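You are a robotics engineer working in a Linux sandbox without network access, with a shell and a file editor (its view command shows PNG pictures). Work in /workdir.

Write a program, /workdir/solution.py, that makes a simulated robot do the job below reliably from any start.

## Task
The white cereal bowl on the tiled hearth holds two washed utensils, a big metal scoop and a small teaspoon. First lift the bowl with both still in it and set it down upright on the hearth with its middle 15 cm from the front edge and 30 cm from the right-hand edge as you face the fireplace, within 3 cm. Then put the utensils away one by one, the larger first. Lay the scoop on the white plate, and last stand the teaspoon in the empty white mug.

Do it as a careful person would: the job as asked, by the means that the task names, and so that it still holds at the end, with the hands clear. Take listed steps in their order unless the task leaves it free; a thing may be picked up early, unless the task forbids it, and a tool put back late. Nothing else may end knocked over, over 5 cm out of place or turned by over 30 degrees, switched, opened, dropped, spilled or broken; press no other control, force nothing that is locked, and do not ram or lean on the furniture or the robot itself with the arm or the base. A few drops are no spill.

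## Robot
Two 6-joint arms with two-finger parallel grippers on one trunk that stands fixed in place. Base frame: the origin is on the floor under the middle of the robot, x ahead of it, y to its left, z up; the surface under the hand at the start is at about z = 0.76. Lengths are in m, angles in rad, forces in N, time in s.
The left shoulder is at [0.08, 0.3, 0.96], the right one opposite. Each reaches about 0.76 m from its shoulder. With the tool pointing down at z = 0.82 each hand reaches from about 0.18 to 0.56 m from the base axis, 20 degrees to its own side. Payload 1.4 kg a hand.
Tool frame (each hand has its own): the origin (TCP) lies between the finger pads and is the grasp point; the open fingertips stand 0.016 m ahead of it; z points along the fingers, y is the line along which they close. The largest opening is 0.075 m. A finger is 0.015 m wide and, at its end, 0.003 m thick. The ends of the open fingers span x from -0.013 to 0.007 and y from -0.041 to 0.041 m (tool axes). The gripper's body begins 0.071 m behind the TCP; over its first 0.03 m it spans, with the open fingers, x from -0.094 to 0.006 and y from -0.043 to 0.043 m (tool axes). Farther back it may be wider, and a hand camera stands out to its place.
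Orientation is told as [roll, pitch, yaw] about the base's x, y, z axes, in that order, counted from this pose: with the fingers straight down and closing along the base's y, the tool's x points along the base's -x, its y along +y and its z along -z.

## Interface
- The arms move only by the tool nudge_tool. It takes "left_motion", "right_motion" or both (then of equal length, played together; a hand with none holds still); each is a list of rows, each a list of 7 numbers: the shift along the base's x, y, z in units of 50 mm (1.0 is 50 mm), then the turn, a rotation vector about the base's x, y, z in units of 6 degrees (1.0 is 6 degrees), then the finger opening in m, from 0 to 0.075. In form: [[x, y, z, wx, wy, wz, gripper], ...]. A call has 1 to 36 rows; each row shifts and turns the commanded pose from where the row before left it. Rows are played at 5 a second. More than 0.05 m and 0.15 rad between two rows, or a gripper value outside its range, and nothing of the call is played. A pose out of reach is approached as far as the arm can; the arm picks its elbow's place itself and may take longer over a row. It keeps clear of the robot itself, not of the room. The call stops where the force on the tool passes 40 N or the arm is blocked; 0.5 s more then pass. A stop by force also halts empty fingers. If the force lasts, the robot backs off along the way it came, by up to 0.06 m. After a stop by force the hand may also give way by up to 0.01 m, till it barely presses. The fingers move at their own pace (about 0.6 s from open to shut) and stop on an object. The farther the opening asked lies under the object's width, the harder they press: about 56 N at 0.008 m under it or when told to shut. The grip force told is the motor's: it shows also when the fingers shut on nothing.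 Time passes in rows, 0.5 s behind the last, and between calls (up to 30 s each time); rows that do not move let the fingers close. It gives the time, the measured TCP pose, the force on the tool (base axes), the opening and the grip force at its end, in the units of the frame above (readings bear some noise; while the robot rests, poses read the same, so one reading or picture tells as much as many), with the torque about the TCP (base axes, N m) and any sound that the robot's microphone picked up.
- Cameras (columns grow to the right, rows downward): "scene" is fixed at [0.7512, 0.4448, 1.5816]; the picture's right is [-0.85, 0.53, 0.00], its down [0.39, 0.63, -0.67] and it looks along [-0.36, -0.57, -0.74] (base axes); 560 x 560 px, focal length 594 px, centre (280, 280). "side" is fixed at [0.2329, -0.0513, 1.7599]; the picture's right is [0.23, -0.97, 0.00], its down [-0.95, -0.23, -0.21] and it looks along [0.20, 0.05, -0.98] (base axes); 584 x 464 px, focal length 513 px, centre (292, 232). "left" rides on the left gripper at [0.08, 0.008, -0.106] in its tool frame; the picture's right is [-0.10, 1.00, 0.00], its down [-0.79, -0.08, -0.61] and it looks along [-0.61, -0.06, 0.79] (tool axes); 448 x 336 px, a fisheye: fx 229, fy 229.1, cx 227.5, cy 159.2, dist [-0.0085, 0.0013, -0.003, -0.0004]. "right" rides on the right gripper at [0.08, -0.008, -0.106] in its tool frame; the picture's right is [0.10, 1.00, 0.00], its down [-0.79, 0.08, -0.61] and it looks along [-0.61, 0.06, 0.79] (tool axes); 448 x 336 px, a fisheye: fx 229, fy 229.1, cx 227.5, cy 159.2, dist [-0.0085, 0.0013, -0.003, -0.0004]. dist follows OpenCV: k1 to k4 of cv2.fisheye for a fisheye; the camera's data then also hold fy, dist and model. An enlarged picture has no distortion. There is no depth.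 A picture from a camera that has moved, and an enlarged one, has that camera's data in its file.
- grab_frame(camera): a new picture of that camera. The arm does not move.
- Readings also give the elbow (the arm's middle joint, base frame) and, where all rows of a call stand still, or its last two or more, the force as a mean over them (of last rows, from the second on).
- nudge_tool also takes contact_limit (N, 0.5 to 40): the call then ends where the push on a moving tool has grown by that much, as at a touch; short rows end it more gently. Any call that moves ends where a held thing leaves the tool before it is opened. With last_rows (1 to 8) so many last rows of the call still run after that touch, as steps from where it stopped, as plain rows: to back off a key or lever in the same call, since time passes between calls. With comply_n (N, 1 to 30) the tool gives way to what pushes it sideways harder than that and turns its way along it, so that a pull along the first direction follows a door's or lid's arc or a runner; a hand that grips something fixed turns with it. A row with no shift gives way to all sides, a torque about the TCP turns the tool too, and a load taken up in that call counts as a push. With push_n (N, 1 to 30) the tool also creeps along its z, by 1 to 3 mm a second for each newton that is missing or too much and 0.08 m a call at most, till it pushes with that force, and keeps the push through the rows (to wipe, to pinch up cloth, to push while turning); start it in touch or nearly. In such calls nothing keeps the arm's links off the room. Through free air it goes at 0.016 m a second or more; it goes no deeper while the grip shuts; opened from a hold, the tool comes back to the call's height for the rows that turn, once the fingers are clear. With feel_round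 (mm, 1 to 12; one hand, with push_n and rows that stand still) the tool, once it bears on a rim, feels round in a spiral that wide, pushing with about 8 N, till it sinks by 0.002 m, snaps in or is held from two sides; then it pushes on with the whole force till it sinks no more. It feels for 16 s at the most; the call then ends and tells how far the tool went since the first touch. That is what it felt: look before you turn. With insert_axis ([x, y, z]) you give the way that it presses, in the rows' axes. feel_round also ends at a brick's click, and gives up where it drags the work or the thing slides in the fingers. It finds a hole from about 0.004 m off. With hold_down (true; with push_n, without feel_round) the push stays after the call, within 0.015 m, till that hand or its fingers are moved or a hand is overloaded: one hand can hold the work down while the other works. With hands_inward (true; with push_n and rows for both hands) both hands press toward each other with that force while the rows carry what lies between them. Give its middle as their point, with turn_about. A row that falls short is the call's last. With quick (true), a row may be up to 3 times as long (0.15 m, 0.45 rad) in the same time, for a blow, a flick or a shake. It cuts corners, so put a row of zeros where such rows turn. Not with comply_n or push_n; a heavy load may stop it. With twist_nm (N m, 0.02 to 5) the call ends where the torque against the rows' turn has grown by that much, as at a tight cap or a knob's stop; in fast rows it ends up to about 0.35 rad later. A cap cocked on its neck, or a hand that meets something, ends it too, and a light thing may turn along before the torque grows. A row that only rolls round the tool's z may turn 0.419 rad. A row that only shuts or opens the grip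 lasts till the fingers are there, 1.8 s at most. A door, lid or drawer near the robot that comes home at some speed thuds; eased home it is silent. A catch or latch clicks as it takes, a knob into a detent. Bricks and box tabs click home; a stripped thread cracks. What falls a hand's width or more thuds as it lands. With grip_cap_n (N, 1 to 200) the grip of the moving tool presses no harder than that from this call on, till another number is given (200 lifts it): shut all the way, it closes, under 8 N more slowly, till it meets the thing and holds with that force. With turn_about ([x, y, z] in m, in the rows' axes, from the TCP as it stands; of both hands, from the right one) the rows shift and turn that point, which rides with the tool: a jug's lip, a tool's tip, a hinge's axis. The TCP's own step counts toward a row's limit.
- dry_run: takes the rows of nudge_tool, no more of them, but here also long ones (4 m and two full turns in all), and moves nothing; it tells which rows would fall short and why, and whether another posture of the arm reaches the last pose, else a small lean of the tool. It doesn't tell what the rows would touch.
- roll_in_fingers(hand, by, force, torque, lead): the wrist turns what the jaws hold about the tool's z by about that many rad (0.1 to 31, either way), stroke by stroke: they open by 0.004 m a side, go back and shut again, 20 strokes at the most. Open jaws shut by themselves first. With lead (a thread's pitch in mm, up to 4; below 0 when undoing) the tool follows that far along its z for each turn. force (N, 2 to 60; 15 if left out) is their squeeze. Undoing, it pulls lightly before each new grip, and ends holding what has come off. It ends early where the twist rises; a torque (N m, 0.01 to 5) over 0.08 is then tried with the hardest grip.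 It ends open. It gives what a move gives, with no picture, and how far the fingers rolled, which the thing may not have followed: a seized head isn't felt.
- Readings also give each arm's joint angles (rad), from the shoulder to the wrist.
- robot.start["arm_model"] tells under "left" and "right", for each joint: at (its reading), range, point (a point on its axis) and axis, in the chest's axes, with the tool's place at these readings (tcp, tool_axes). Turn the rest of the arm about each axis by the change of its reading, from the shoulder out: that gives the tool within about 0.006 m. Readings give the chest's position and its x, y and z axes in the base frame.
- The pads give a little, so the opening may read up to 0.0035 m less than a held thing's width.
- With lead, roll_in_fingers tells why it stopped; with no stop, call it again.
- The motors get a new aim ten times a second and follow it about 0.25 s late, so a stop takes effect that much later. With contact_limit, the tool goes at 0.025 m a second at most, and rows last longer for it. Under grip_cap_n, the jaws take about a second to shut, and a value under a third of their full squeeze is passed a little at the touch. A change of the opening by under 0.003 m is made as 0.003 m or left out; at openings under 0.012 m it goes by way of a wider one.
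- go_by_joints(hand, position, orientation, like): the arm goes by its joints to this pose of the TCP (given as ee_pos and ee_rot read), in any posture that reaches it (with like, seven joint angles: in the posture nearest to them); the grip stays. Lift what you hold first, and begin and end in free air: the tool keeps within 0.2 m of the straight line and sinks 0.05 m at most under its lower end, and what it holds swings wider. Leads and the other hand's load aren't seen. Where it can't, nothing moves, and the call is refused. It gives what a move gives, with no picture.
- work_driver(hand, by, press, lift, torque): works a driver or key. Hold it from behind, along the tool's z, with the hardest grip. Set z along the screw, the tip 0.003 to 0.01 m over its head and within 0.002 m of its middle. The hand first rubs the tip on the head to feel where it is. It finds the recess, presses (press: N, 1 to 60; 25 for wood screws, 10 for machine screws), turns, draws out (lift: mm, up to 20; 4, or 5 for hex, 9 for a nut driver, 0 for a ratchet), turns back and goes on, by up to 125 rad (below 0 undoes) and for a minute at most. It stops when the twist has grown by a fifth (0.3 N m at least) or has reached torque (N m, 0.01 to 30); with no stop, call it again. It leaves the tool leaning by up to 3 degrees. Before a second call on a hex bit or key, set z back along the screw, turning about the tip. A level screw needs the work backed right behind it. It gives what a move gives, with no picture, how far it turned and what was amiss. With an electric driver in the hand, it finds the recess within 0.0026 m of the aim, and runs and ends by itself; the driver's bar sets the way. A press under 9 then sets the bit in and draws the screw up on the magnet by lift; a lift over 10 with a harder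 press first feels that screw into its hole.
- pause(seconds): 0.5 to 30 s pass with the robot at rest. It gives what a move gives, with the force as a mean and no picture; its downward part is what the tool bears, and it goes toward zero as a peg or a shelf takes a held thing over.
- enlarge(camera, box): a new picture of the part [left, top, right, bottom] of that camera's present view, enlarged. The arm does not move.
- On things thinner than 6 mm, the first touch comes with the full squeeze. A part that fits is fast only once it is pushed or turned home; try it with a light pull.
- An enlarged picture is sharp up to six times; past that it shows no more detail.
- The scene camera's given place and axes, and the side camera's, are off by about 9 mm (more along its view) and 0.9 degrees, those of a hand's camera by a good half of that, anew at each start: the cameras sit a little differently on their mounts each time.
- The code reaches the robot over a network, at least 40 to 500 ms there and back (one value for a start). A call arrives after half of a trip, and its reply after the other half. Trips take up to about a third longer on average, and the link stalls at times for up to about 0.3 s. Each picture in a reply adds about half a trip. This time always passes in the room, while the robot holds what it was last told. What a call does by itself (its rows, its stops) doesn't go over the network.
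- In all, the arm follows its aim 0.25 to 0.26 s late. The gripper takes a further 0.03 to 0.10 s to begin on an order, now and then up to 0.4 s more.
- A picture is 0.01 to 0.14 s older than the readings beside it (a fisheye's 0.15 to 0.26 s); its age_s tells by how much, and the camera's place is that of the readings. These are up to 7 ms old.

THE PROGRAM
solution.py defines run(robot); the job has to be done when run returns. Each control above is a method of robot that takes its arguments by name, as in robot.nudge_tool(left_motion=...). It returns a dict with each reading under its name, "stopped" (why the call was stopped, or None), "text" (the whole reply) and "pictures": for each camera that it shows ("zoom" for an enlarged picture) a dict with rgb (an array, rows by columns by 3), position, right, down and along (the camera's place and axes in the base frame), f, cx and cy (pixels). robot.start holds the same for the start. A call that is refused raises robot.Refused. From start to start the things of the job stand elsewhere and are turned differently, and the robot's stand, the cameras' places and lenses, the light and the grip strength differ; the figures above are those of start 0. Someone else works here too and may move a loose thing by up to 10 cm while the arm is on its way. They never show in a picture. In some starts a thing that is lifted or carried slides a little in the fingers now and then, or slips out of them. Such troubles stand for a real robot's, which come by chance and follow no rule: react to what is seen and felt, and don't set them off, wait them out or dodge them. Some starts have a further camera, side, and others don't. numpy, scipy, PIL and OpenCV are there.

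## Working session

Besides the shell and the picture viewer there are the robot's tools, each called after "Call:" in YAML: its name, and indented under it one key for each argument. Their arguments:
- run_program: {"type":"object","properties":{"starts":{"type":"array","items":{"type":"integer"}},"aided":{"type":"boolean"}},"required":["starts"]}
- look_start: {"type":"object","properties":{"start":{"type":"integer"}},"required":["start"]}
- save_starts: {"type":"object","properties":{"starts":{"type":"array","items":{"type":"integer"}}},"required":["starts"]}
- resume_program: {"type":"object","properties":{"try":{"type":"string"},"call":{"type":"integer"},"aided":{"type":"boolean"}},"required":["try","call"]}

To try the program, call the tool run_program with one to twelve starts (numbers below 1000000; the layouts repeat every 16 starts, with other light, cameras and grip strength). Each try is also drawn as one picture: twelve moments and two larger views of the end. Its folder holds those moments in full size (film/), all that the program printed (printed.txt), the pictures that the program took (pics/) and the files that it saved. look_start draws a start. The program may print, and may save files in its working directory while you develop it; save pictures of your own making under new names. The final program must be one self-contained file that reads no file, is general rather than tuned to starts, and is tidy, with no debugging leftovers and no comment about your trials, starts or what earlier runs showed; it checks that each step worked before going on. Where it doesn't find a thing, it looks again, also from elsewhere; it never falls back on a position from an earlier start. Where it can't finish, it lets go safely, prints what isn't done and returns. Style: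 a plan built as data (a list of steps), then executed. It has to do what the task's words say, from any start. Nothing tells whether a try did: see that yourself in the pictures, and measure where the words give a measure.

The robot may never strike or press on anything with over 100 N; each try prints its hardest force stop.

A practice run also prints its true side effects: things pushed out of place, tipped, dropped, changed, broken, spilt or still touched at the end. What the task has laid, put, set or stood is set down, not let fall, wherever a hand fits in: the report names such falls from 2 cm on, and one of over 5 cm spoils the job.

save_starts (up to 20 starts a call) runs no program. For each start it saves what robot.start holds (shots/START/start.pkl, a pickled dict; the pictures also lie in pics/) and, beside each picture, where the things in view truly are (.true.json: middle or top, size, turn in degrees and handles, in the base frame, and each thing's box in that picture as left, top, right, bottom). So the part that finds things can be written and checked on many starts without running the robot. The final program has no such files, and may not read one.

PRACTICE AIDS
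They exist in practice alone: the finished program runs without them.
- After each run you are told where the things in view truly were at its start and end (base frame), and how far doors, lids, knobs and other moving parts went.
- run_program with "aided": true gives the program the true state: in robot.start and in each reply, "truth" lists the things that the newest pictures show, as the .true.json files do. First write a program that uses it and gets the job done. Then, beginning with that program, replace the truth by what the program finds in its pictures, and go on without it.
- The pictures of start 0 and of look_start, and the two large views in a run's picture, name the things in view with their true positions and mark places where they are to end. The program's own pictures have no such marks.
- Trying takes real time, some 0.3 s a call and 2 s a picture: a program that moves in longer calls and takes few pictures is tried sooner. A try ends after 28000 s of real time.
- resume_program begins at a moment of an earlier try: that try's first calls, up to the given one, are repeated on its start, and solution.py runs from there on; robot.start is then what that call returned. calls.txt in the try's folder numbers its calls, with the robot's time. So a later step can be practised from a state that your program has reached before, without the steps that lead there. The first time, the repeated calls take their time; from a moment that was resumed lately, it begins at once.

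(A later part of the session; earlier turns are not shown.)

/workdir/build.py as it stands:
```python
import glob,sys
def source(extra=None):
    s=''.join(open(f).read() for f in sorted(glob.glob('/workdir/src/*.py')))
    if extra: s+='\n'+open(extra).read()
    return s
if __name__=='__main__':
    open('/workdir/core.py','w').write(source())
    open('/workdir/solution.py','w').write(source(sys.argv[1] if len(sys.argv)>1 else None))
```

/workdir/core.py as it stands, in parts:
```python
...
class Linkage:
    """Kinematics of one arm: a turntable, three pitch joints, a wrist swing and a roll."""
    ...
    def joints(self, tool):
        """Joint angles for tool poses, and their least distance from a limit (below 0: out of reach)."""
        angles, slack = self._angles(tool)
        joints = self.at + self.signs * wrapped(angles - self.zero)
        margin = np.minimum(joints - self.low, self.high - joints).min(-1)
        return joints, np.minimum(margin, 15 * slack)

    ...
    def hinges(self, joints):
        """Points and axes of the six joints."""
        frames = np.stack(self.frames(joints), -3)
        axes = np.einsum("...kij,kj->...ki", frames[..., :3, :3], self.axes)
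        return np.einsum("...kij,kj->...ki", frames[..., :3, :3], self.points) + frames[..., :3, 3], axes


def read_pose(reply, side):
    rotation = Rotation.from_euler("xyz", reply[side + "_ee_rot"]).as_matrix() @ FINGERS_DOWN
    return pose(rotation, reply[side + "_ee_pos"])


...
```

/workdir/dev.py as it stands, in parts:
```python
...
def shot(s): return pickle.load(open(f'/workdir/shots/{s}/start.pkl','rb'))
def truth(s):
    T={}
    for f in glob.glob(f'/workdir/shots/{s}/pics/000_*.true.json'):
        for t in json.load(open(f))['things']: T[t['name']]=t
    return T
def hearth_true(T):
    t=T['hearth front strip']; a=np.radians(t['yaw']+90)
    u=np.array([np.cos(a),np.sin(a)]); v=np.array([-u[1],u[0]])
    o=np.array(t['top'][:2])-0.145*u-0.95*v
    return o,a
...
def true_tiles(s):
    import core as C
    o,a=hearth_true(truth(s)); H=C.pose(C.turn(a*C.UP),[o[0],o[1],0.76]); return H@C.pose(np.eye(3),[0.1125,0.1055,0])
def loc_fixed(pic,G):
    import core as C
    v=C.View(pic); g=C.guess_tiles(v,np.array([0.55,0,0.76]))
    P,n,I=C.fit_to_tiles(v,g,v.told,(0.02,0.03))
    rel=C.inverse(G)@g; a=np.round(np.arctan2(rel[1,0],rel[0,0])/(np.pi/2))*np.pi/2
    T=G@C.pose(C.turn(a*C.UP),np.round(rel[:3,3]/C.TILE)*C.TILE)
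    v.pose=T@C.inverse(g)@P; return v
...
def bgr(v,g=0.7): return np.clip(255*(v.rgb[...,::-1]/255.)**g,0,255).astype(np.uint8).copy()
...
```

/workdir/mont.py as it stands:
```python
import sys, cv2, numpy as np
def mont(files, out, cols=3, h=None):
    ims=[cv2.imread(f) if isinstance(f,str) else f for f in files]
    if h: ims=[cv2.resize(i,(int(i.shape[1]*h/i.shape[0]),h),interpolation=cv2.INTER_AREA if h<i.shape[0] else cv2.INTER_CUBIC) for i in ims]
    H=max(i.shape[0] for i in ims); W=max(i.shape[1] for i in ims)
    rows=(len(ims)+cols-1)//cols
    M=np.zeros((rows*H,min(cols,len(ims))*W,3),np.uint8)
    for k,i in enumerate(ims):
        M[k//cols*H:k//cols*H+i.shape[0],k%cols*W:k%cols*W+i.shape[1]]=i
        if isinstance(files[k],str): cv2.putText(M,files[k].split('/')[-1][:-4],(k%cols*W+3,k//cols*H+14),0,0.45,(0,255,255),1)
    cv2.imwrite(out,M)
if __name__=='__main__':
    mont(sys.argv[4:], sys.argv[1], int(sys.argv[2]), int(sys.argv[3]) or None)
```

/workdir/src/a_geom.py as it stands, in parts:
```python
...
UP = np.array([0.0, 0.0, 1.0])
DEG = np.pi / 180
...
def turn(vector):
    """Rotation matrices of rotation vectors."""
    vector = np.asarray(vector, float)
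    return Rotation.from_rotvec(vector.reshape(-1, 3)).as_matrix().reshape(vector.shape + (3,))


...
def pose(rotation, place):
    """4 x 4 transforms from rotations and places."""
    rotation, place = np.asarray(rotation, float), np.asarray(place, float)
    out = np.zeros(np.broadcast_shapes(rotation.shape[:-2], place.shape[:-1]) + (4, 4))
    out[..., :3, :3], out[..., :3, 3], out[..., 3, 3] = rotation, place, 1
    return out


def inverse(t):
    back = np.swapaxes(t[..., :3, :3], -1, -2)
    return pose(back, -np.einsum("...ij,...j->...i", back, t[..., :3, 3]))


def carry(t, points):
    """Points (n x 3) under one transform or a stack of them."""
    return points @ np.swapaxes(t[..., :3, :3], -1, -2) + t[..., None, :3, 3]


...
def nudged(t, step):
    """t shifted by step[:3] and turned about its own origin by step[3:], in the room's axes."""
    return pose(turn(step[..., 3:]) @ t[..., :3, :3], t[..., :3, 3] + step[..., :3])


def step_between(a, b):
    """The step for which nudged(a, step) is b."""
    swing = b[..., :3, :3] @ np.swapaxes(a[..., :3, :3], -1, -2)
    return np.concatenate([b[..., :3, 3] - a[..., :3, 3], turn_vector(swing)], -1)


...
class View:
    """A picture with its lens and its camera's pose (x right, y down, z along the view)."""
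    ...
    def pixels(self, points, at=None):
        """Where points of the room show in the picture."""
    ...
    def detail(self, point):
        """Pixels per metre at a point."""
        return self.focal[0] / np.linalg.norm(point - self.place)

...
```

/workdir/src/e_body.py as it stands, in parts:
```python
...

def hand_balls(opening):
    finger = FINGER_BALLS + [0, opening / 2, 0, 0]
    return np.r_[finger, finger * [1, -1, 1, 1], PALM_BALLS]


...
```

```bash
cd /workdir && python3 -c "
import json
d=json.load(open('shots/0/pics/000_side.true.json'))
print(d.keys())
for t in d['things']: print(t)
from dev import *
s=shot(0)
print({k:v for k,v in s.items() if k not in('pictures','text')})
"; python3 mont.py v/m0.png 4 420 shots/{0,1,3,4}/pics/000_scene.png shots/{0,1,3,4}/pics/000_side.png shots/{0,1,3,4}/pics/000_right.png
```

```text
dict_keys(['time_s', 'things'])
{'name': 'cereal bowl', 'centre': [0.66, -0.076, 0.794], 'size': [0.15, 0.148, 0.068], 'yaw': -90.0, 'tilt': 0, 'foot_top_z': [0.76, 0.828], 'box': [317, 91, 394, 160]}
{'name': 'hearth front strip', 'top': [0.445, 0.4, 0.76], 'size': [1.76, 0.25], 'yaw': -90.0}
{'name': 'popcorn scoop', 'centre': [0.684, -0.079, 0.841], 'size': [0.219, 0.075, 0.041], 'yaw': -78.0, 'tilt': 21, 'foot_top_z': [0.798, 0.885], 'handles': [[0.701, -0.143, 0.838]], 'box': [303, 85, 417, 123]}
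{'name': 'side plate', 'centre': [0.493, 0.152, 0.77], 'size': [0.2, 0.197, 0.02], 'yaw': -157.0, 'tilt': 0, 'foot_top_z': [0.76, 0.78], 'box': [173, 136, 273, 232]}
{'name': 'teaspoon', 'centre': [0.66, -0.077, 0.824], 'size': [0.14, 0.029, 0.014], 'yaw': -90.0, 'tilt': 0, 'foot_top_z': [0.817, 0.832], 'handles': [[0.66, -0.058, 0.824]], 'box': [329, 120, 391, 135]}
{'name': 'mug', 'centre': [0.404, -0.06, 0.807], 'size': [0.116, 0.078, 0.095], 'yaw': -5.0, 'tilt': 0, 'foot_top_z': [0.76, 0.855], 'handles': [[0.457, -0.065, 0.815]], 'box': [293, 218, 338, 280]}
{'name': 'salt shaker', 'centre': [0.64, -0.216, 0.804], 'size': [0.042, 0.042, 0.088], 'yaw': -90.0, 'tilt': 0, 'foot_top_z': [0.76, 0.848], 'box': [406, 137, 435, 169]}
{'name': 'tumbler', 'centre': [0.66, -0.3, 0.806], 'size': [0.08, 0.078, 0.092], 'yaw': -90.0, 'tilt': 0, 'foot_top_z': [0.76, 0.852], 'box': [441, 123, 495, 176]}
{'name': 'popcorn bowl', 'centre': [0.765, 0.537, 0.825], 'size': [0.24, 0.24, 0.129], 'yaw': -90.0, 'tilt': 0, 'foot_top_z': [0.76, 0.889], 'box': [0, 0, 124, 59]}
{'stopped': None, 'time': 0.0, 'left_ee_pos': [0.3971, 0.3021, 0.8858], 'left_ee_rot': [-0.001, 0.0, 0.0], 'left_contact_force': [-0.2, 0.1, -0.2], 'left_torque': [0.01, 0.02, 0.0], 'left_width': 0.0749, 'left_gripper_force': 0.1, 'left_joint angles': [-0.005, 0.466, 0.0, 1.627, 1.049, 1.569, -0.005], 'left_elbow': [0.1981, 0.3009, 1.1959], 'right_ee_pos': [0.397, -0.3025, 0.8846], 'right_ee_rot': [-0.007, 0.0, 0.0], 'right_contact_force': [-0.7, -0.7, -0.1], 'right_torque': [-0.02, 0.0, -0.03], 'right_width': 0.0749, 'right_gripper_force': 0.1, 'right_joint angles': [-0.003, 0.466, 0.0, 1.628, 1.045, 1.578, -0.005], 'right_elbow': [0.1988, -0.3009, 1.196], 'chest position': [-0.0001, 0.0001, 0.96], 'chest axes': [[1.0, 0.0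, 0.0], [0.0, 1.0, 0.0], [0.0, 0.0, 1.0]], 'arm_model': {'left': {'at': [-0.00541, 0.4653, 0.0, 1.6263, 1.04947, 1.56992, -0.00541], 'range': [[-2.58309, 3.01942], [-1.53589, 2.05949], [0.0, 0.0], [0.03491, 3.05433], [-1.53589, 1.53589], [0.03491, 3.10669], [-2.05949, 2.05949]], 'point': [[0.06, 0.3, -0.0409], [0.08, 0.3001, 0.0], [0.08, 0.3001, 0.0], [0.1985, 0.3007, 0.2359], [0.4408, 0.3021, 0.1661], [0.4804, 0.3023, 0.0921], [0.4409, 0.3021, 0.0568]], 'axis': [[0.0, 0.0, -1.0], [-0.0055, 1.0, 0.0], [0.0, 0.0, 0.0], [-0.0055, 1.0, 0.0], [-0.0055, 1.0, 0.0], [1.0, 0.0055, 0.0006], [-0.0006, 0.0009, 1.0]], 'slides': [False, False, False, False, False, False, False], 'tcp': [0.397, 0.3019, -0.0743], 'tool_axes': [[-1.0, 0.0, -0.0006], [0.0, 1.0, -0.0009], [0.0006, -0.0009, -1.0]]}, 'right': {'at': [-0.00384, 0.46688, 0.0, 1.62857, 1.04615, 1.57778, -0.00454], 'range': [[-2.58309, 3.01942], [-1.53589, 2.05949], [0.0, 0.0], [0.03491, 3.05433], [-1.53589, 1.53589], [0.03491, 3.10669], [-2.05949, 2.05949]], 'point': [[0.06, -0.3, -0.0409], [0.08, -0.3001, 0.0], [0.08, -0.3001, 0.0], [0.1988, -0.3005, 0.2357], [0.4409, -0.3014, 0.165], [0.4804, -0.3016, 0.091], [0.4409, -0.3017, 0.0557]], 'axis': [[0.0, 0.0, 1.0], [0.0038, 1.0, 0.0], [0.0, 0.0, 0.0], [0.0038, 1.0, 0.0], [0.0038, 1.0, 0.0], [-1.0, 0.0038, -0.0001], [0.0, -0.007, -1.0]], 'slides': [False, False, False, False, False, False, False], 'tcp': [0.3969, -0.3026, -0.0753], 'tool_axes': [[-1.0, -0.0007, 0.0], [-0.0007, 1.0, -0.007], [0.0, -0.007, -1.0]]}}}
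```

View /workdir/v/m0.png

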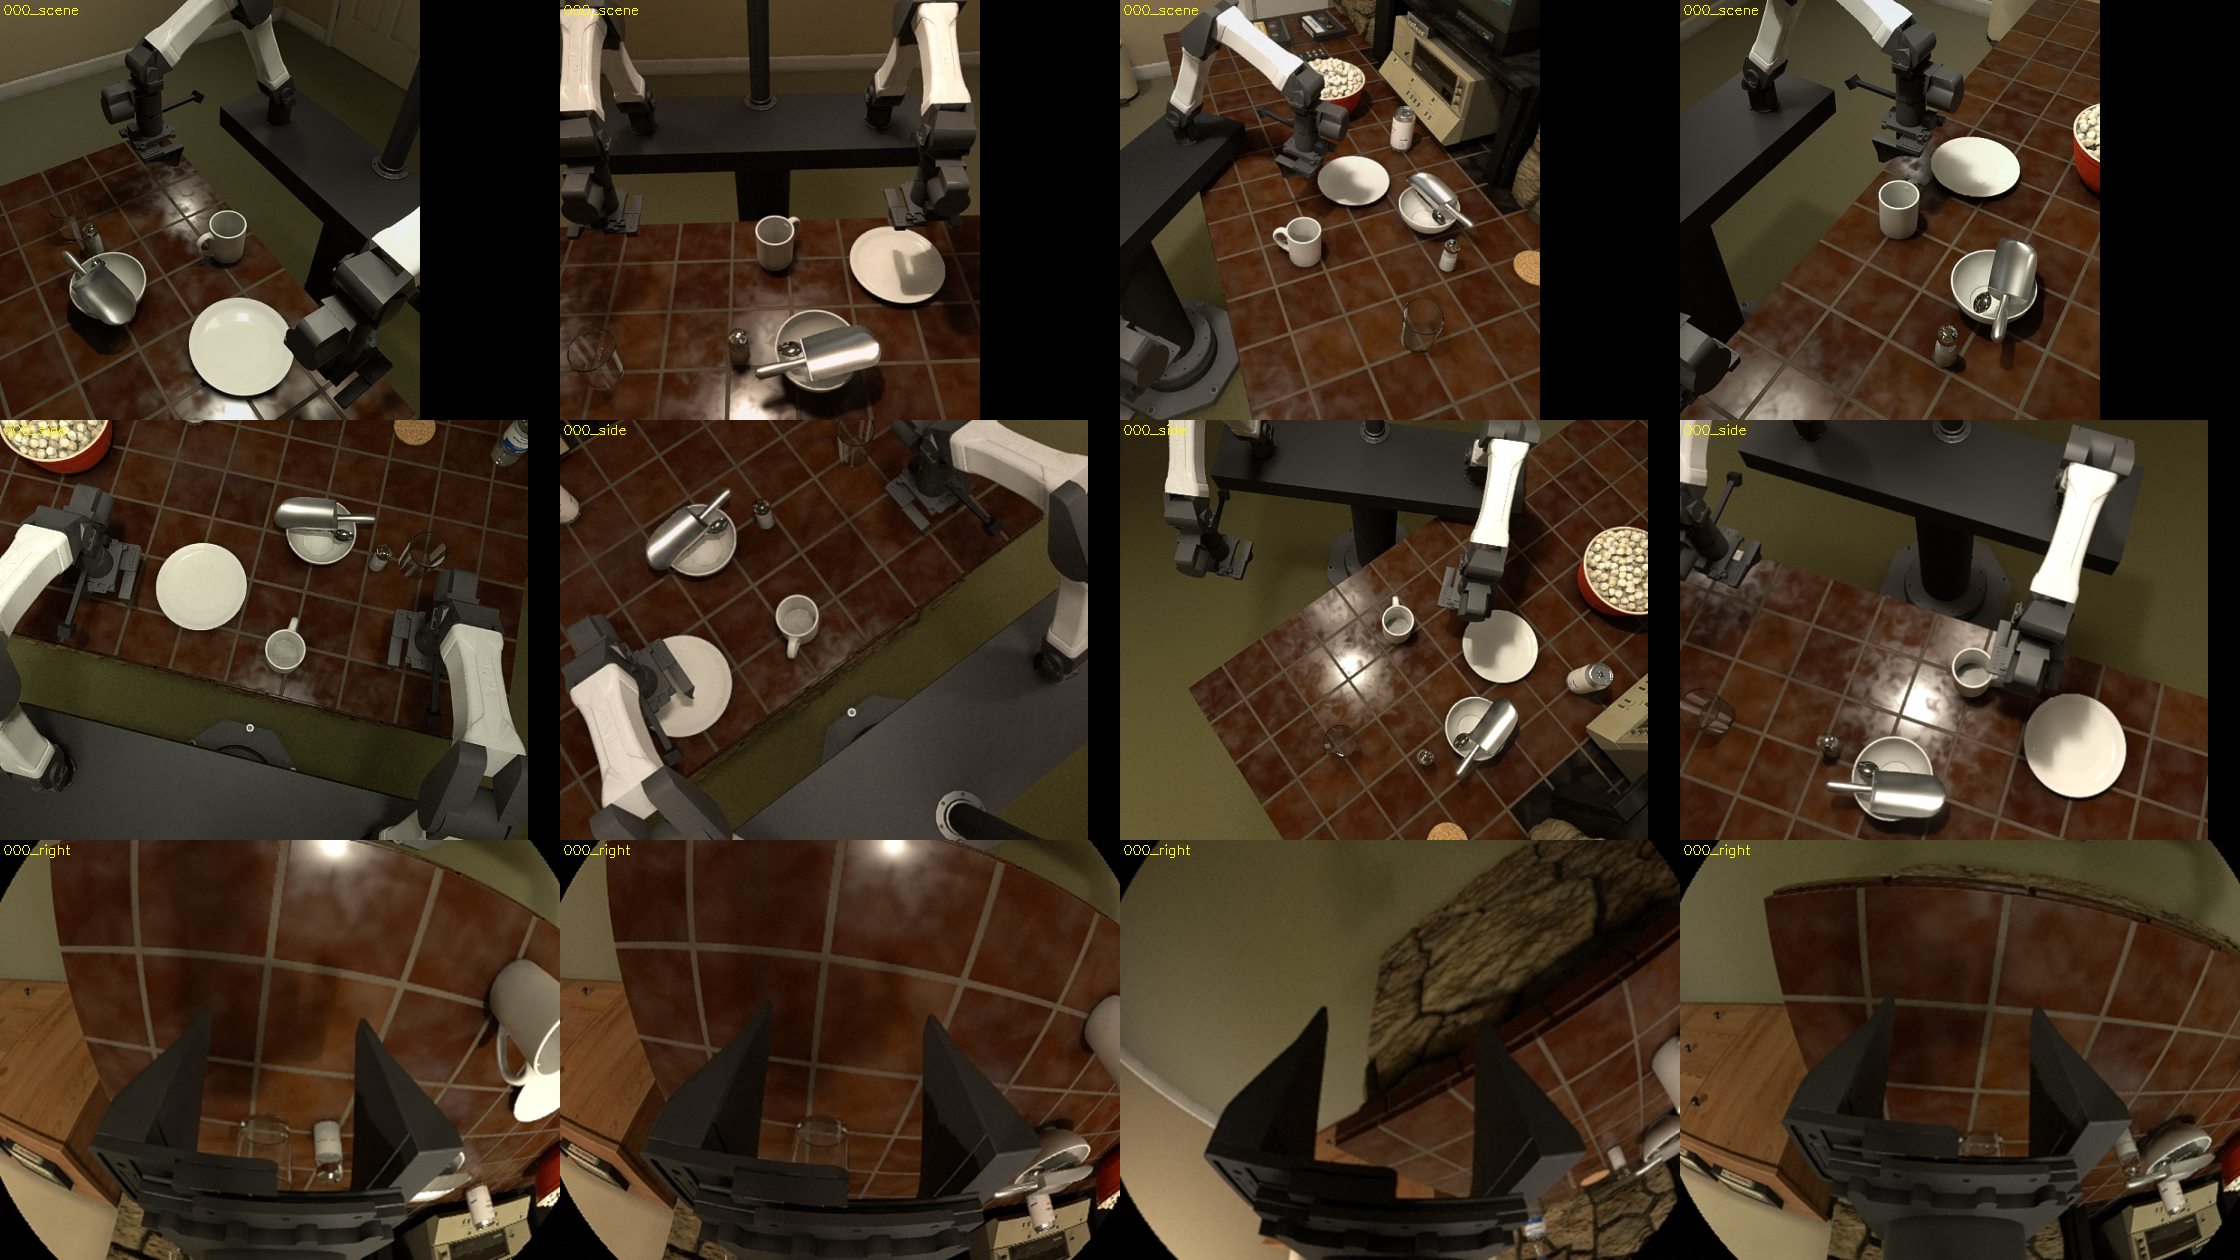

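```bash
cd /workdir && python3 -c "
from dev import *; from core import *
import mont
D=pickle.load(open('runs/006_start5/log.pkl','rb'))
ims=[bgr(View(e[4])) for e in D if e[0]=='obj']
print([i.shape for i in ims])
ims+= [bgr(View(e[2])) for e in D if e[0]=='fing'][:1]
mont.mont(ims,'v/m1.png',4,400)
for s in range(16):
    T=truth(s); o,a=hearth_true(T); R=turn(-a*UP)[:2,:2]
    print(s,np.round(o,3),round(a/DEG),{k:(tuple(np.round(R@(np.array(T[k]['centre'][:2])-o),2).tolist()),int(T[k]['yaw']-a/DEG)) for k in('cereal bowl','popcorn scoop','teaspoon','side plate','mug') if k in T})
"
```

```text
[(448, 448, 3), (448, 448, 3), (448, 448, 3), (448, 448, 3), (448, 448, 3), (448, 448, 3), (448, 448, 3)]
0 [ 0.3  -0.55] 0 {'cereal bowl': ((0.36, 0.47), -90), 'popcorn scoop': ((0.38, 0.47), -78), 'teaspoon': ((0.36, 0.47), -90), 'side plate': ((0.19, 0.7), -157), 'mug': ((0.1, 0.49), -5)}
1 [ 0.3  -0.55] 0 {'cereal bowl': ((0.36, 0.64), -90), 'popcorn scoop': ((0.38, 0.63), -79), 'teaspoon': ((0.36, 0.64), -90), 'side plate': ((0.15, 0.83), 81), 'mug': ((0.1, 0.58), 134)}
2 [ 0.3  -0.55] 0 {'cereal bowl': ((0.28, 0.53), -90), 'popcorn scoop': ((0.3, 0.53), -76), 'teaspoon': ((0.28, 0.53), -90), 'side plate': ((0.13, 0.81), -139), 'mug': ((0.08, 0.52), 75)}
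3 [ 0.742 -0.389] 45 {'cereal bowl': ((0.53, 0.53), -90), 'popcorn scoop': ((0.56, 0.53), -76), 'teaspoon': ((0.53, 0.53), -90), 'side plate': ((0.41, 0.73), -90), 'mug': ((0.19, 0.55), -212)}
4 [ 0.35 -0.5 ] 0 {'cereal bowl': ((0.36, 0.64), -90), 'popcorn scoop': ((0.38, 0.63), -77), 'teaspoon': ((0.36, 0.64), -90), 'side plate': ((0.18, 0.95), -124), 'mug': ((0.12, 0.73), 94)}
5 [ 0.3  -0.55] 0 {'cereal bowl': ((0.3, 0.53), -90), 'popcorn scoop': ((0.33, 0.53), -78), 'teaspoon': ((0.3, 0.53), -90), 'side plate': ((0.21, 0.75), -79), 'mug': ((0.11, 0.47), -133)}
6 [ 0.35 -0.6 ] 0 {'cereal bowl': ((0.36, 0.57), -90), 'popcorn scoop': ((0.38, 0.57), -78), 'teaspoon': ((0.36, 0.57), -90), 'side plate': ((0.21, 0.81), 151), 'mug': ((0.1, 0.45), 177)}
7 [ 0.3  -0.55] 0 {'cereal bowl': ((0.36, 0.47), -90), 'popcorn scoop': ((0.38, 0.46), -77), 'teaspoon': ((0.36, 0.47), -90), 'side plate': ((0.12, 0.71), 47), 'mug': ((0.19, 0.45), 97)}
8 [ 0.25 -0.5 ] 0 {'cereal bowl': ((0.46, 0.53), -90), 'popcorn scoop': ((0.48, 0.53), -77), 'teaspoon': ((0.46, 0.53), -90), 'side plate': ((0.21, 0.8), 161), 'mug': ((0.09, 0.57), 127)}
9 [ 0.25 -0.6 ] 0 {'cereal bowl': ((0.47, 0.53), -90), 'popcorn scoop': ((0.49, 0.53), -77), 'teaspoon': ((0.47, 0.53), -90), 'side plate': ((0.27, 0.82), -9), 'mug': ((0.15, 0.59), -65)}
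10 [ 0.672 -0.318] 45 {'cereal bowl': ((0.55, 0.53), -90), 'popcorn scoop': ((0.58, 0.53), -77), 'teaspoon': ((0.55, 0.53), -90), 'side plate': ((0.43, 0.73), -90), 'mug': ((0.21, 0.52), -188)}
11 [ 0.25 -0.5 ] 0 {'cereal bowl': ((0.45, 0.53), -90), 'popcorn scoop': ((0.47, 0.53), -79), 'teaspoon': ((0.45, 0.53), -90), 'side plate': ((0.2, 0.8), -156), 'mug': ((0.16, 0.51), -62)}
12 [ 0.25 -0.6 ] 0 {'cereal bowl': ((0.29, 0.53), -90), 'popcorn scoop': ((0.31, 0.53), -77), 'teaspoon': ((0.29, 0.53), -90), 'side plate': ((0.23, 0.78), -121), 'mug': ((0.04, 0.48), 106)}
13 [ 0.25 -0.6 ] 0 {'cereal bowl': ((0.36, 0.61), -90), 'popcorn scoop': ((0.38, 0.61), -77), 'teaspoon': ((0.36, 0.61), -90), 'side plate': ((0.15, 0.9), -169), 'mug': ((0.13, 0.53), -135)}
14 [ 0.3  -0.55] 0 {'cereal bowl': ((0.36, 0.56), -90), 'popcorn scoop': ((0.38, 0.56), -77), 'teaspoon': ((0.36, 0.56), -90), 'side plate': ((0.12, 0.74), 88), 'mug': ((0.11, 0.54), -48)}
15 [ 0.35 -0.5 ] 0 {'cereal bowl': ((0.32, 0.53), -90), 'popcorn scoop': ((0.34, 0.53), -77), 'teaspoon': ((0.32, 0.53), -90), 'side plate': ((0.19, 0.78), -136), 'mug': ((0.05, 0.51), -97)}
```

View /workdir/v/m1.png

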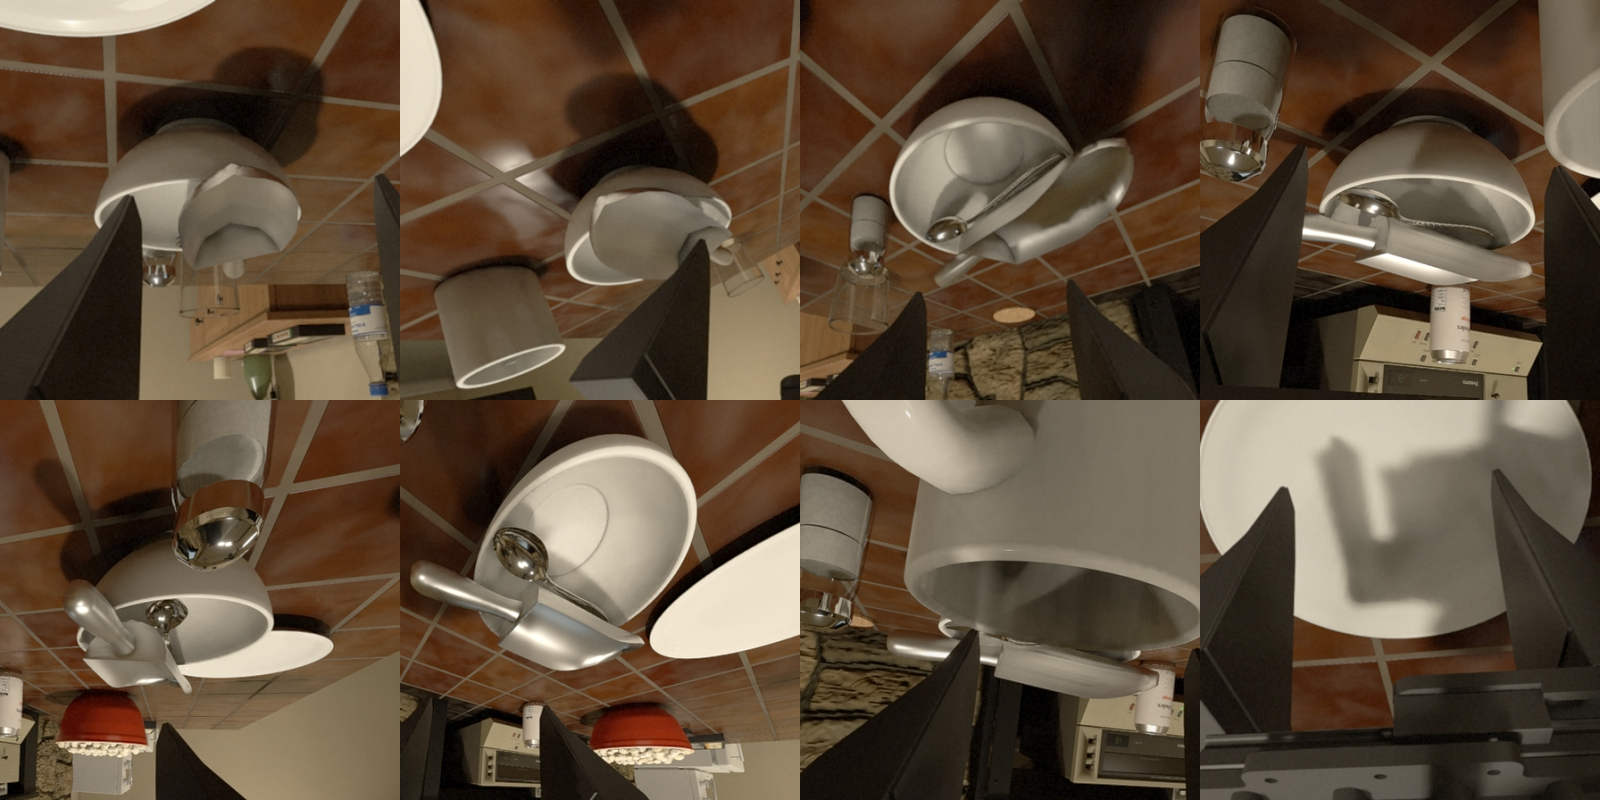

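```bash
cd /workdir && cat > src/f_arm.py <<'EOF'

# ----------------------------------------------------------------------------- one arm

WIDE = 0.075
# How far the readings may be off: joint zeros, the arm's mount, the hand's mount, sag of the joints.
FLAW_SPREAD = np.array([0.02] * 6 + [0.015] * 3 + [0.012] * 3 + [0.008] * 3 + [0.01] * 3
                       + [0.003] * 3 + [0.01] * 3)
LINK_MASSES = np.array([0, 1.4, 1.0, 0.45, 0.4, 0.6])
BRISK, STEADY, GENTLE = (0.04, 0.12), (0.014, 0.05), (0.006, 0.025)  # shift and turn per row


def line(start, end, count=12):
    """Poses from start to end, shifting and turning evenly."""
    return nudged(start, np.linspace(0, 1, count)[:, None] * step_between(start, end))


class Arm:
    """Keeps apart what an arm is told (aim), what it reads (read) and where its fingers truly are (tool)."""

    def __init__(self, robot, side):
        self.robot, self.side = robot, side
        self.link = Linkage(robot.start["arm_model"][side], np.array(robot.start["chest position"]))
        self.note(robot.start)
        self.aim, self.opening = self.read, WIDE
        self.mount = inverse(self.read) @ View(robot.start["pictures"][side]).told
        self.fingers = np.eye(4)
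        self.information, self.evidence = np.diag(FLAW_SPREAD ** -2.0), np.zeros(len(FLAW_SPREAD))
        self.flaws, self.leftover = np.zeros(len(FLAW_SPREAD)), np.zeros(6)
        self.load = {}

    def note(self, reply):
        self.read = read_pose(reply, self.side)
        self.width = reply[self.side + "_width"]

    def _effects(self, read):
        """How each of the arm's flaws moves the hand away from a read pose."""
        points, axes = self.link.hinges(self.link.joints(read)[0])
        tcp, rotation = read[..., None, :3, 3], np.swapaxes(read[..., :3, :3], -1, -2)
        by_joint = np.concatenate([np.cross(axes, tcp - points), axes], -1)
        palm = carry(read, np.array([[-0.044, 0, -0.09]]))
        middles = np.concatenate([(points[..., :3, :] + points[..., 1:4, :]) / 2, points[..., 4:, :], palm], -2)
        levers = middles[..., None, :, :] - points[..., :, None, :]
        weights = -9.8 * np.triu(np.tile(LINK_MASSES, (6, 1)))[..., None] * UP
        torques = np.sum(np.cross(levers, weights).sum(-2) * axes, -1, keepdims=True)
        room, none = np.eye(3) + 0 * rotation, 0 * rotation
        parts = [(room, none), (np.cross(room, tcp - self.link.base), room), (rotation, none), (none, rotation)]
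        rows = [by_joint] + [np.concatenate(part, -1) for part in parts] + [by_joint * torques]
        return np.swapaxes(np.concatenate(rows, -2), -1, -2)

    def _error(self, read):
        return self._effects(read) @ self.flaws + self.leftover

    @property
    def camera(self):
        return nudged(self.read, self._error(self.read)) @ self.mount

    @property
    def tool(self):
        return nudged(self.read, self._error(self.read)) @ self.fingers

    def doubt(self):
        """Spread of the camera's angle, as far as the flaws are still unknown."""
        effects = self._effects(self.read)
        return np.sqrt(np.trace((effects @ np.linalg.solve(self.information, effects.T))[3:, 3:]))

    def learn(self, camera, information):
        """Take in where a picture showed the hand's camera to be."""
        seen, effects = step_between(self.read, camera @ inverse(self.mount)), self._effects(self.read)
        lever = np.eye(6)
        lever[:3, 3:] = np.cross(np.eye(3), self.read[:3, 3] - camera[:3, 3]).T
        blur = lever @ np.linalg.inv(information) @ lever.T
        whim = np.diag([0.001] * 3 + [0.004] * 3) ** 2 * (16 if self.load else 1)
        weight = np.linalg.inv(blur + whim)
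        if not self.load:
            self.information += effects.T @ weight @ effects
            self.evidence += effects.T @ weight @ seen
            self.flaws = np.linalg.solve(self.information, self.evidence)
        self.leftover = whim @ weight @ (seen - effects @ self.flaws)

    def reading_for(self, tool):
        """What the arm reads when its fingers are at tool."""
        nominal = tool @ inverse(self.fingers)
        return nudged(nominal, -self._error(nudged(nominal, -self._error(nominal))))

    def margin(self, tool):
        """How far within the joints' limits the poses lie; those far out are judged roughly."""
        margin = np.array(self.link.joints(tool)[1])
        near = margin > -0.6
        if near.any():
            margin[near] = self.link.joints(self.reading_for(tool[near]))[1]
        return margin

    def balls(self, tool, opening):
        """Balls (x, y, z, radius) that cover the hand, the wrist and the forearm."""
        hand = hand_balls(opening)
        points, _ = self.link.hinges(self.link.joints(tool)[0])
        limbs = np.einsum("bk,...kj->...bj", LIMB_BALLS[:, :6], points)
        middles = np.concatenate([carry(tool, hand[:, :3]), limbs], -2)
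        radii = np.broadcast_to(np.r_[hand[:, 3], LIMB_BALLS[:, 6]], middles.shape[:-1])
        return np.concatenate([middles, radii[..., None]], -1)

    def play(self, aims, **options):
        """Send the arm through these aims, one to a row. Returns why it stopped early, or None."""
        for first in range(0, len(aims), 36):
            batch = np.concatenate([self.aim[None], aims[first:first + 36]])
            steps = step_between(batch[:-1], batch[1:]) / np.repeat([0.05, 6 * DEG], 3)
            rows = np.c_[steps, np.full(len(steps), self.opening)].tolist()
            reply = self.robot.nudge_tool(**{self.side + "_motion": rows}, **options)
            self.note(reply)
            self.aim = self.read if reply["stopped"] else batch[-1]
            if reply["stopped"]:
                return reply["stopped"]
        return None

    def follow(self, path, pace, keep_lead=False, **options):
        """Move the fingers along a path that begins about where they are, easing in and out.

        The aim runs ahead of the soft arm; keep_lead keeps that lead, for a move that goes on the same way.
        """
        aims = self.reading_for(path)
        lead = step_between(self.read, self.aim) * keep_lead
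        fade = np.linspace(1, 0, len(aims))[:, None]
        aims = nudged(aims, fade * step_between(aims[0], self.aim) + (1 - fade) * lead)
        steps = step_between(aims[:-1], aims[1:])
        effort = np.maximum(*(np.linalg.norm(steps[:, k:k + 3], axis=1) / pace[k // 3] for k in (0, 3))) + 1e-9
        rows = np.arange(1, int(effort.sum()) + 5)
        speed = np.minimum(np.minimum(rows, rows[::-1]) / 4, 1)
        stops = np.interp(np.cumsum(speed) / speed.sum() * effort.sum(), np.r_[0, np.cumsum(effort)],
                          np.arange(len(aims)))
        whole = np.minimum(stops.astype(int), len(steps) - 1)
        return self.play(nudged(aims[whole], steps[whole] * (stops - whole)[:, None]), **options)

    def miss(self, tool):
        """Distance from a pose; a turn counts by what it moves 0.1 m away."""
        step = step_between(self.tool, tool)
        return max(np.linalg.norm(step[:3]), 0.1 * np.linalg.norm(step[3:]))

    def reach(self, tool, pace=GENTLE, within=0.0015, **options):
        """Go straight to a pose, making up on the way for what the arm trails."""
        way = line(self.tool, tool)
        short = np.clip(1 - 0.015 / max(self.miss(tool), 1e-6), 0, 1)
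        stop = self.follow(line(way[0], way[int(short * 11)]), pace, **options) if short > 0.3 else None
        for _ in range(3):
            if stop or self.miss(tool) < within:
                break
            stop = self.follow(line(self.tool, tool), GENTLE, keep_lead=True, **options)
        return stop

    def set_fingers(self, opening, **options):
        self.opening = opening
        return self.play(np.array([self.aim] * 3), **options)
EOF
python3 - <<'EOF'
import re
s=open('/workdir/src/e_body.py').read()
s=s.replace('''

def hand_balls(opening):''','''
# Balls on the arm: the share of each of the six joints' points in the ball's middle, and its radius.
LIMB_BALLS = np.array(
    [(0, 1 - k, k, 0, 0, 0, 0.045) for k in np.linspace(0, 1, 6)]
    + [(0, 0, 1 - k, k, 0, 0, 0.045) for k in np.linspace(0.2, 1, 5)]
    + [(0, 0, 0, 0.5, 0.5, 0, 0.04), (0, 0, 0, 0, 1, 0, 0.045), (0, 0, 0, 0, 0, 1, 0.04)])


def hand_balls(opening):''')
open('/workdir/src/e_body.py','w').write(s)
EOF
python3 build.py && cat > t_balls2.py <<'EOF'
from dev import *; from core import *; import mont
class Rb: pass
ims=[]
for s in (1,4):
    d=shot(s); rb=Rb(); rb.start=d; G=true_tiles(s)
    for cam in('scene','side'):
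        v=loc_fixed(d['pictures'][cam],G); im=bgr(v,0.5)
        for side in('left','right'):
            a=Arm(rb,side); B=a.balls(a.tool,0.075)
            for b in B[-14:]:
                p=v.pixels(b[:3]); cv2.circle(im,(int(p[0]),int(p[1])),int(b[3]*v.detail(b[:3])),(0,255,0),1)
        ims.append(im)
print(a.link.hinges(a.link.at)[0], a.doubt(), a.margin(a.tool[None]))
mont.mont(ims,'v/m2.png',4,None)
EOF
python3 t_balls2.py
```

```text
[[ 0.06   -0.2999  0.919 ]
 [ 0.08   -0.3     0.9599]
 [ 0.1989 -0.3004  1.1956]
 [ 0.4409 -0.3014  1.1245]
 [ 0.4803 -0.3015  1.0505]
 [ 0.4408 -0.3013  1.0152]] 0.06314839277502607 [0.4883236]
```

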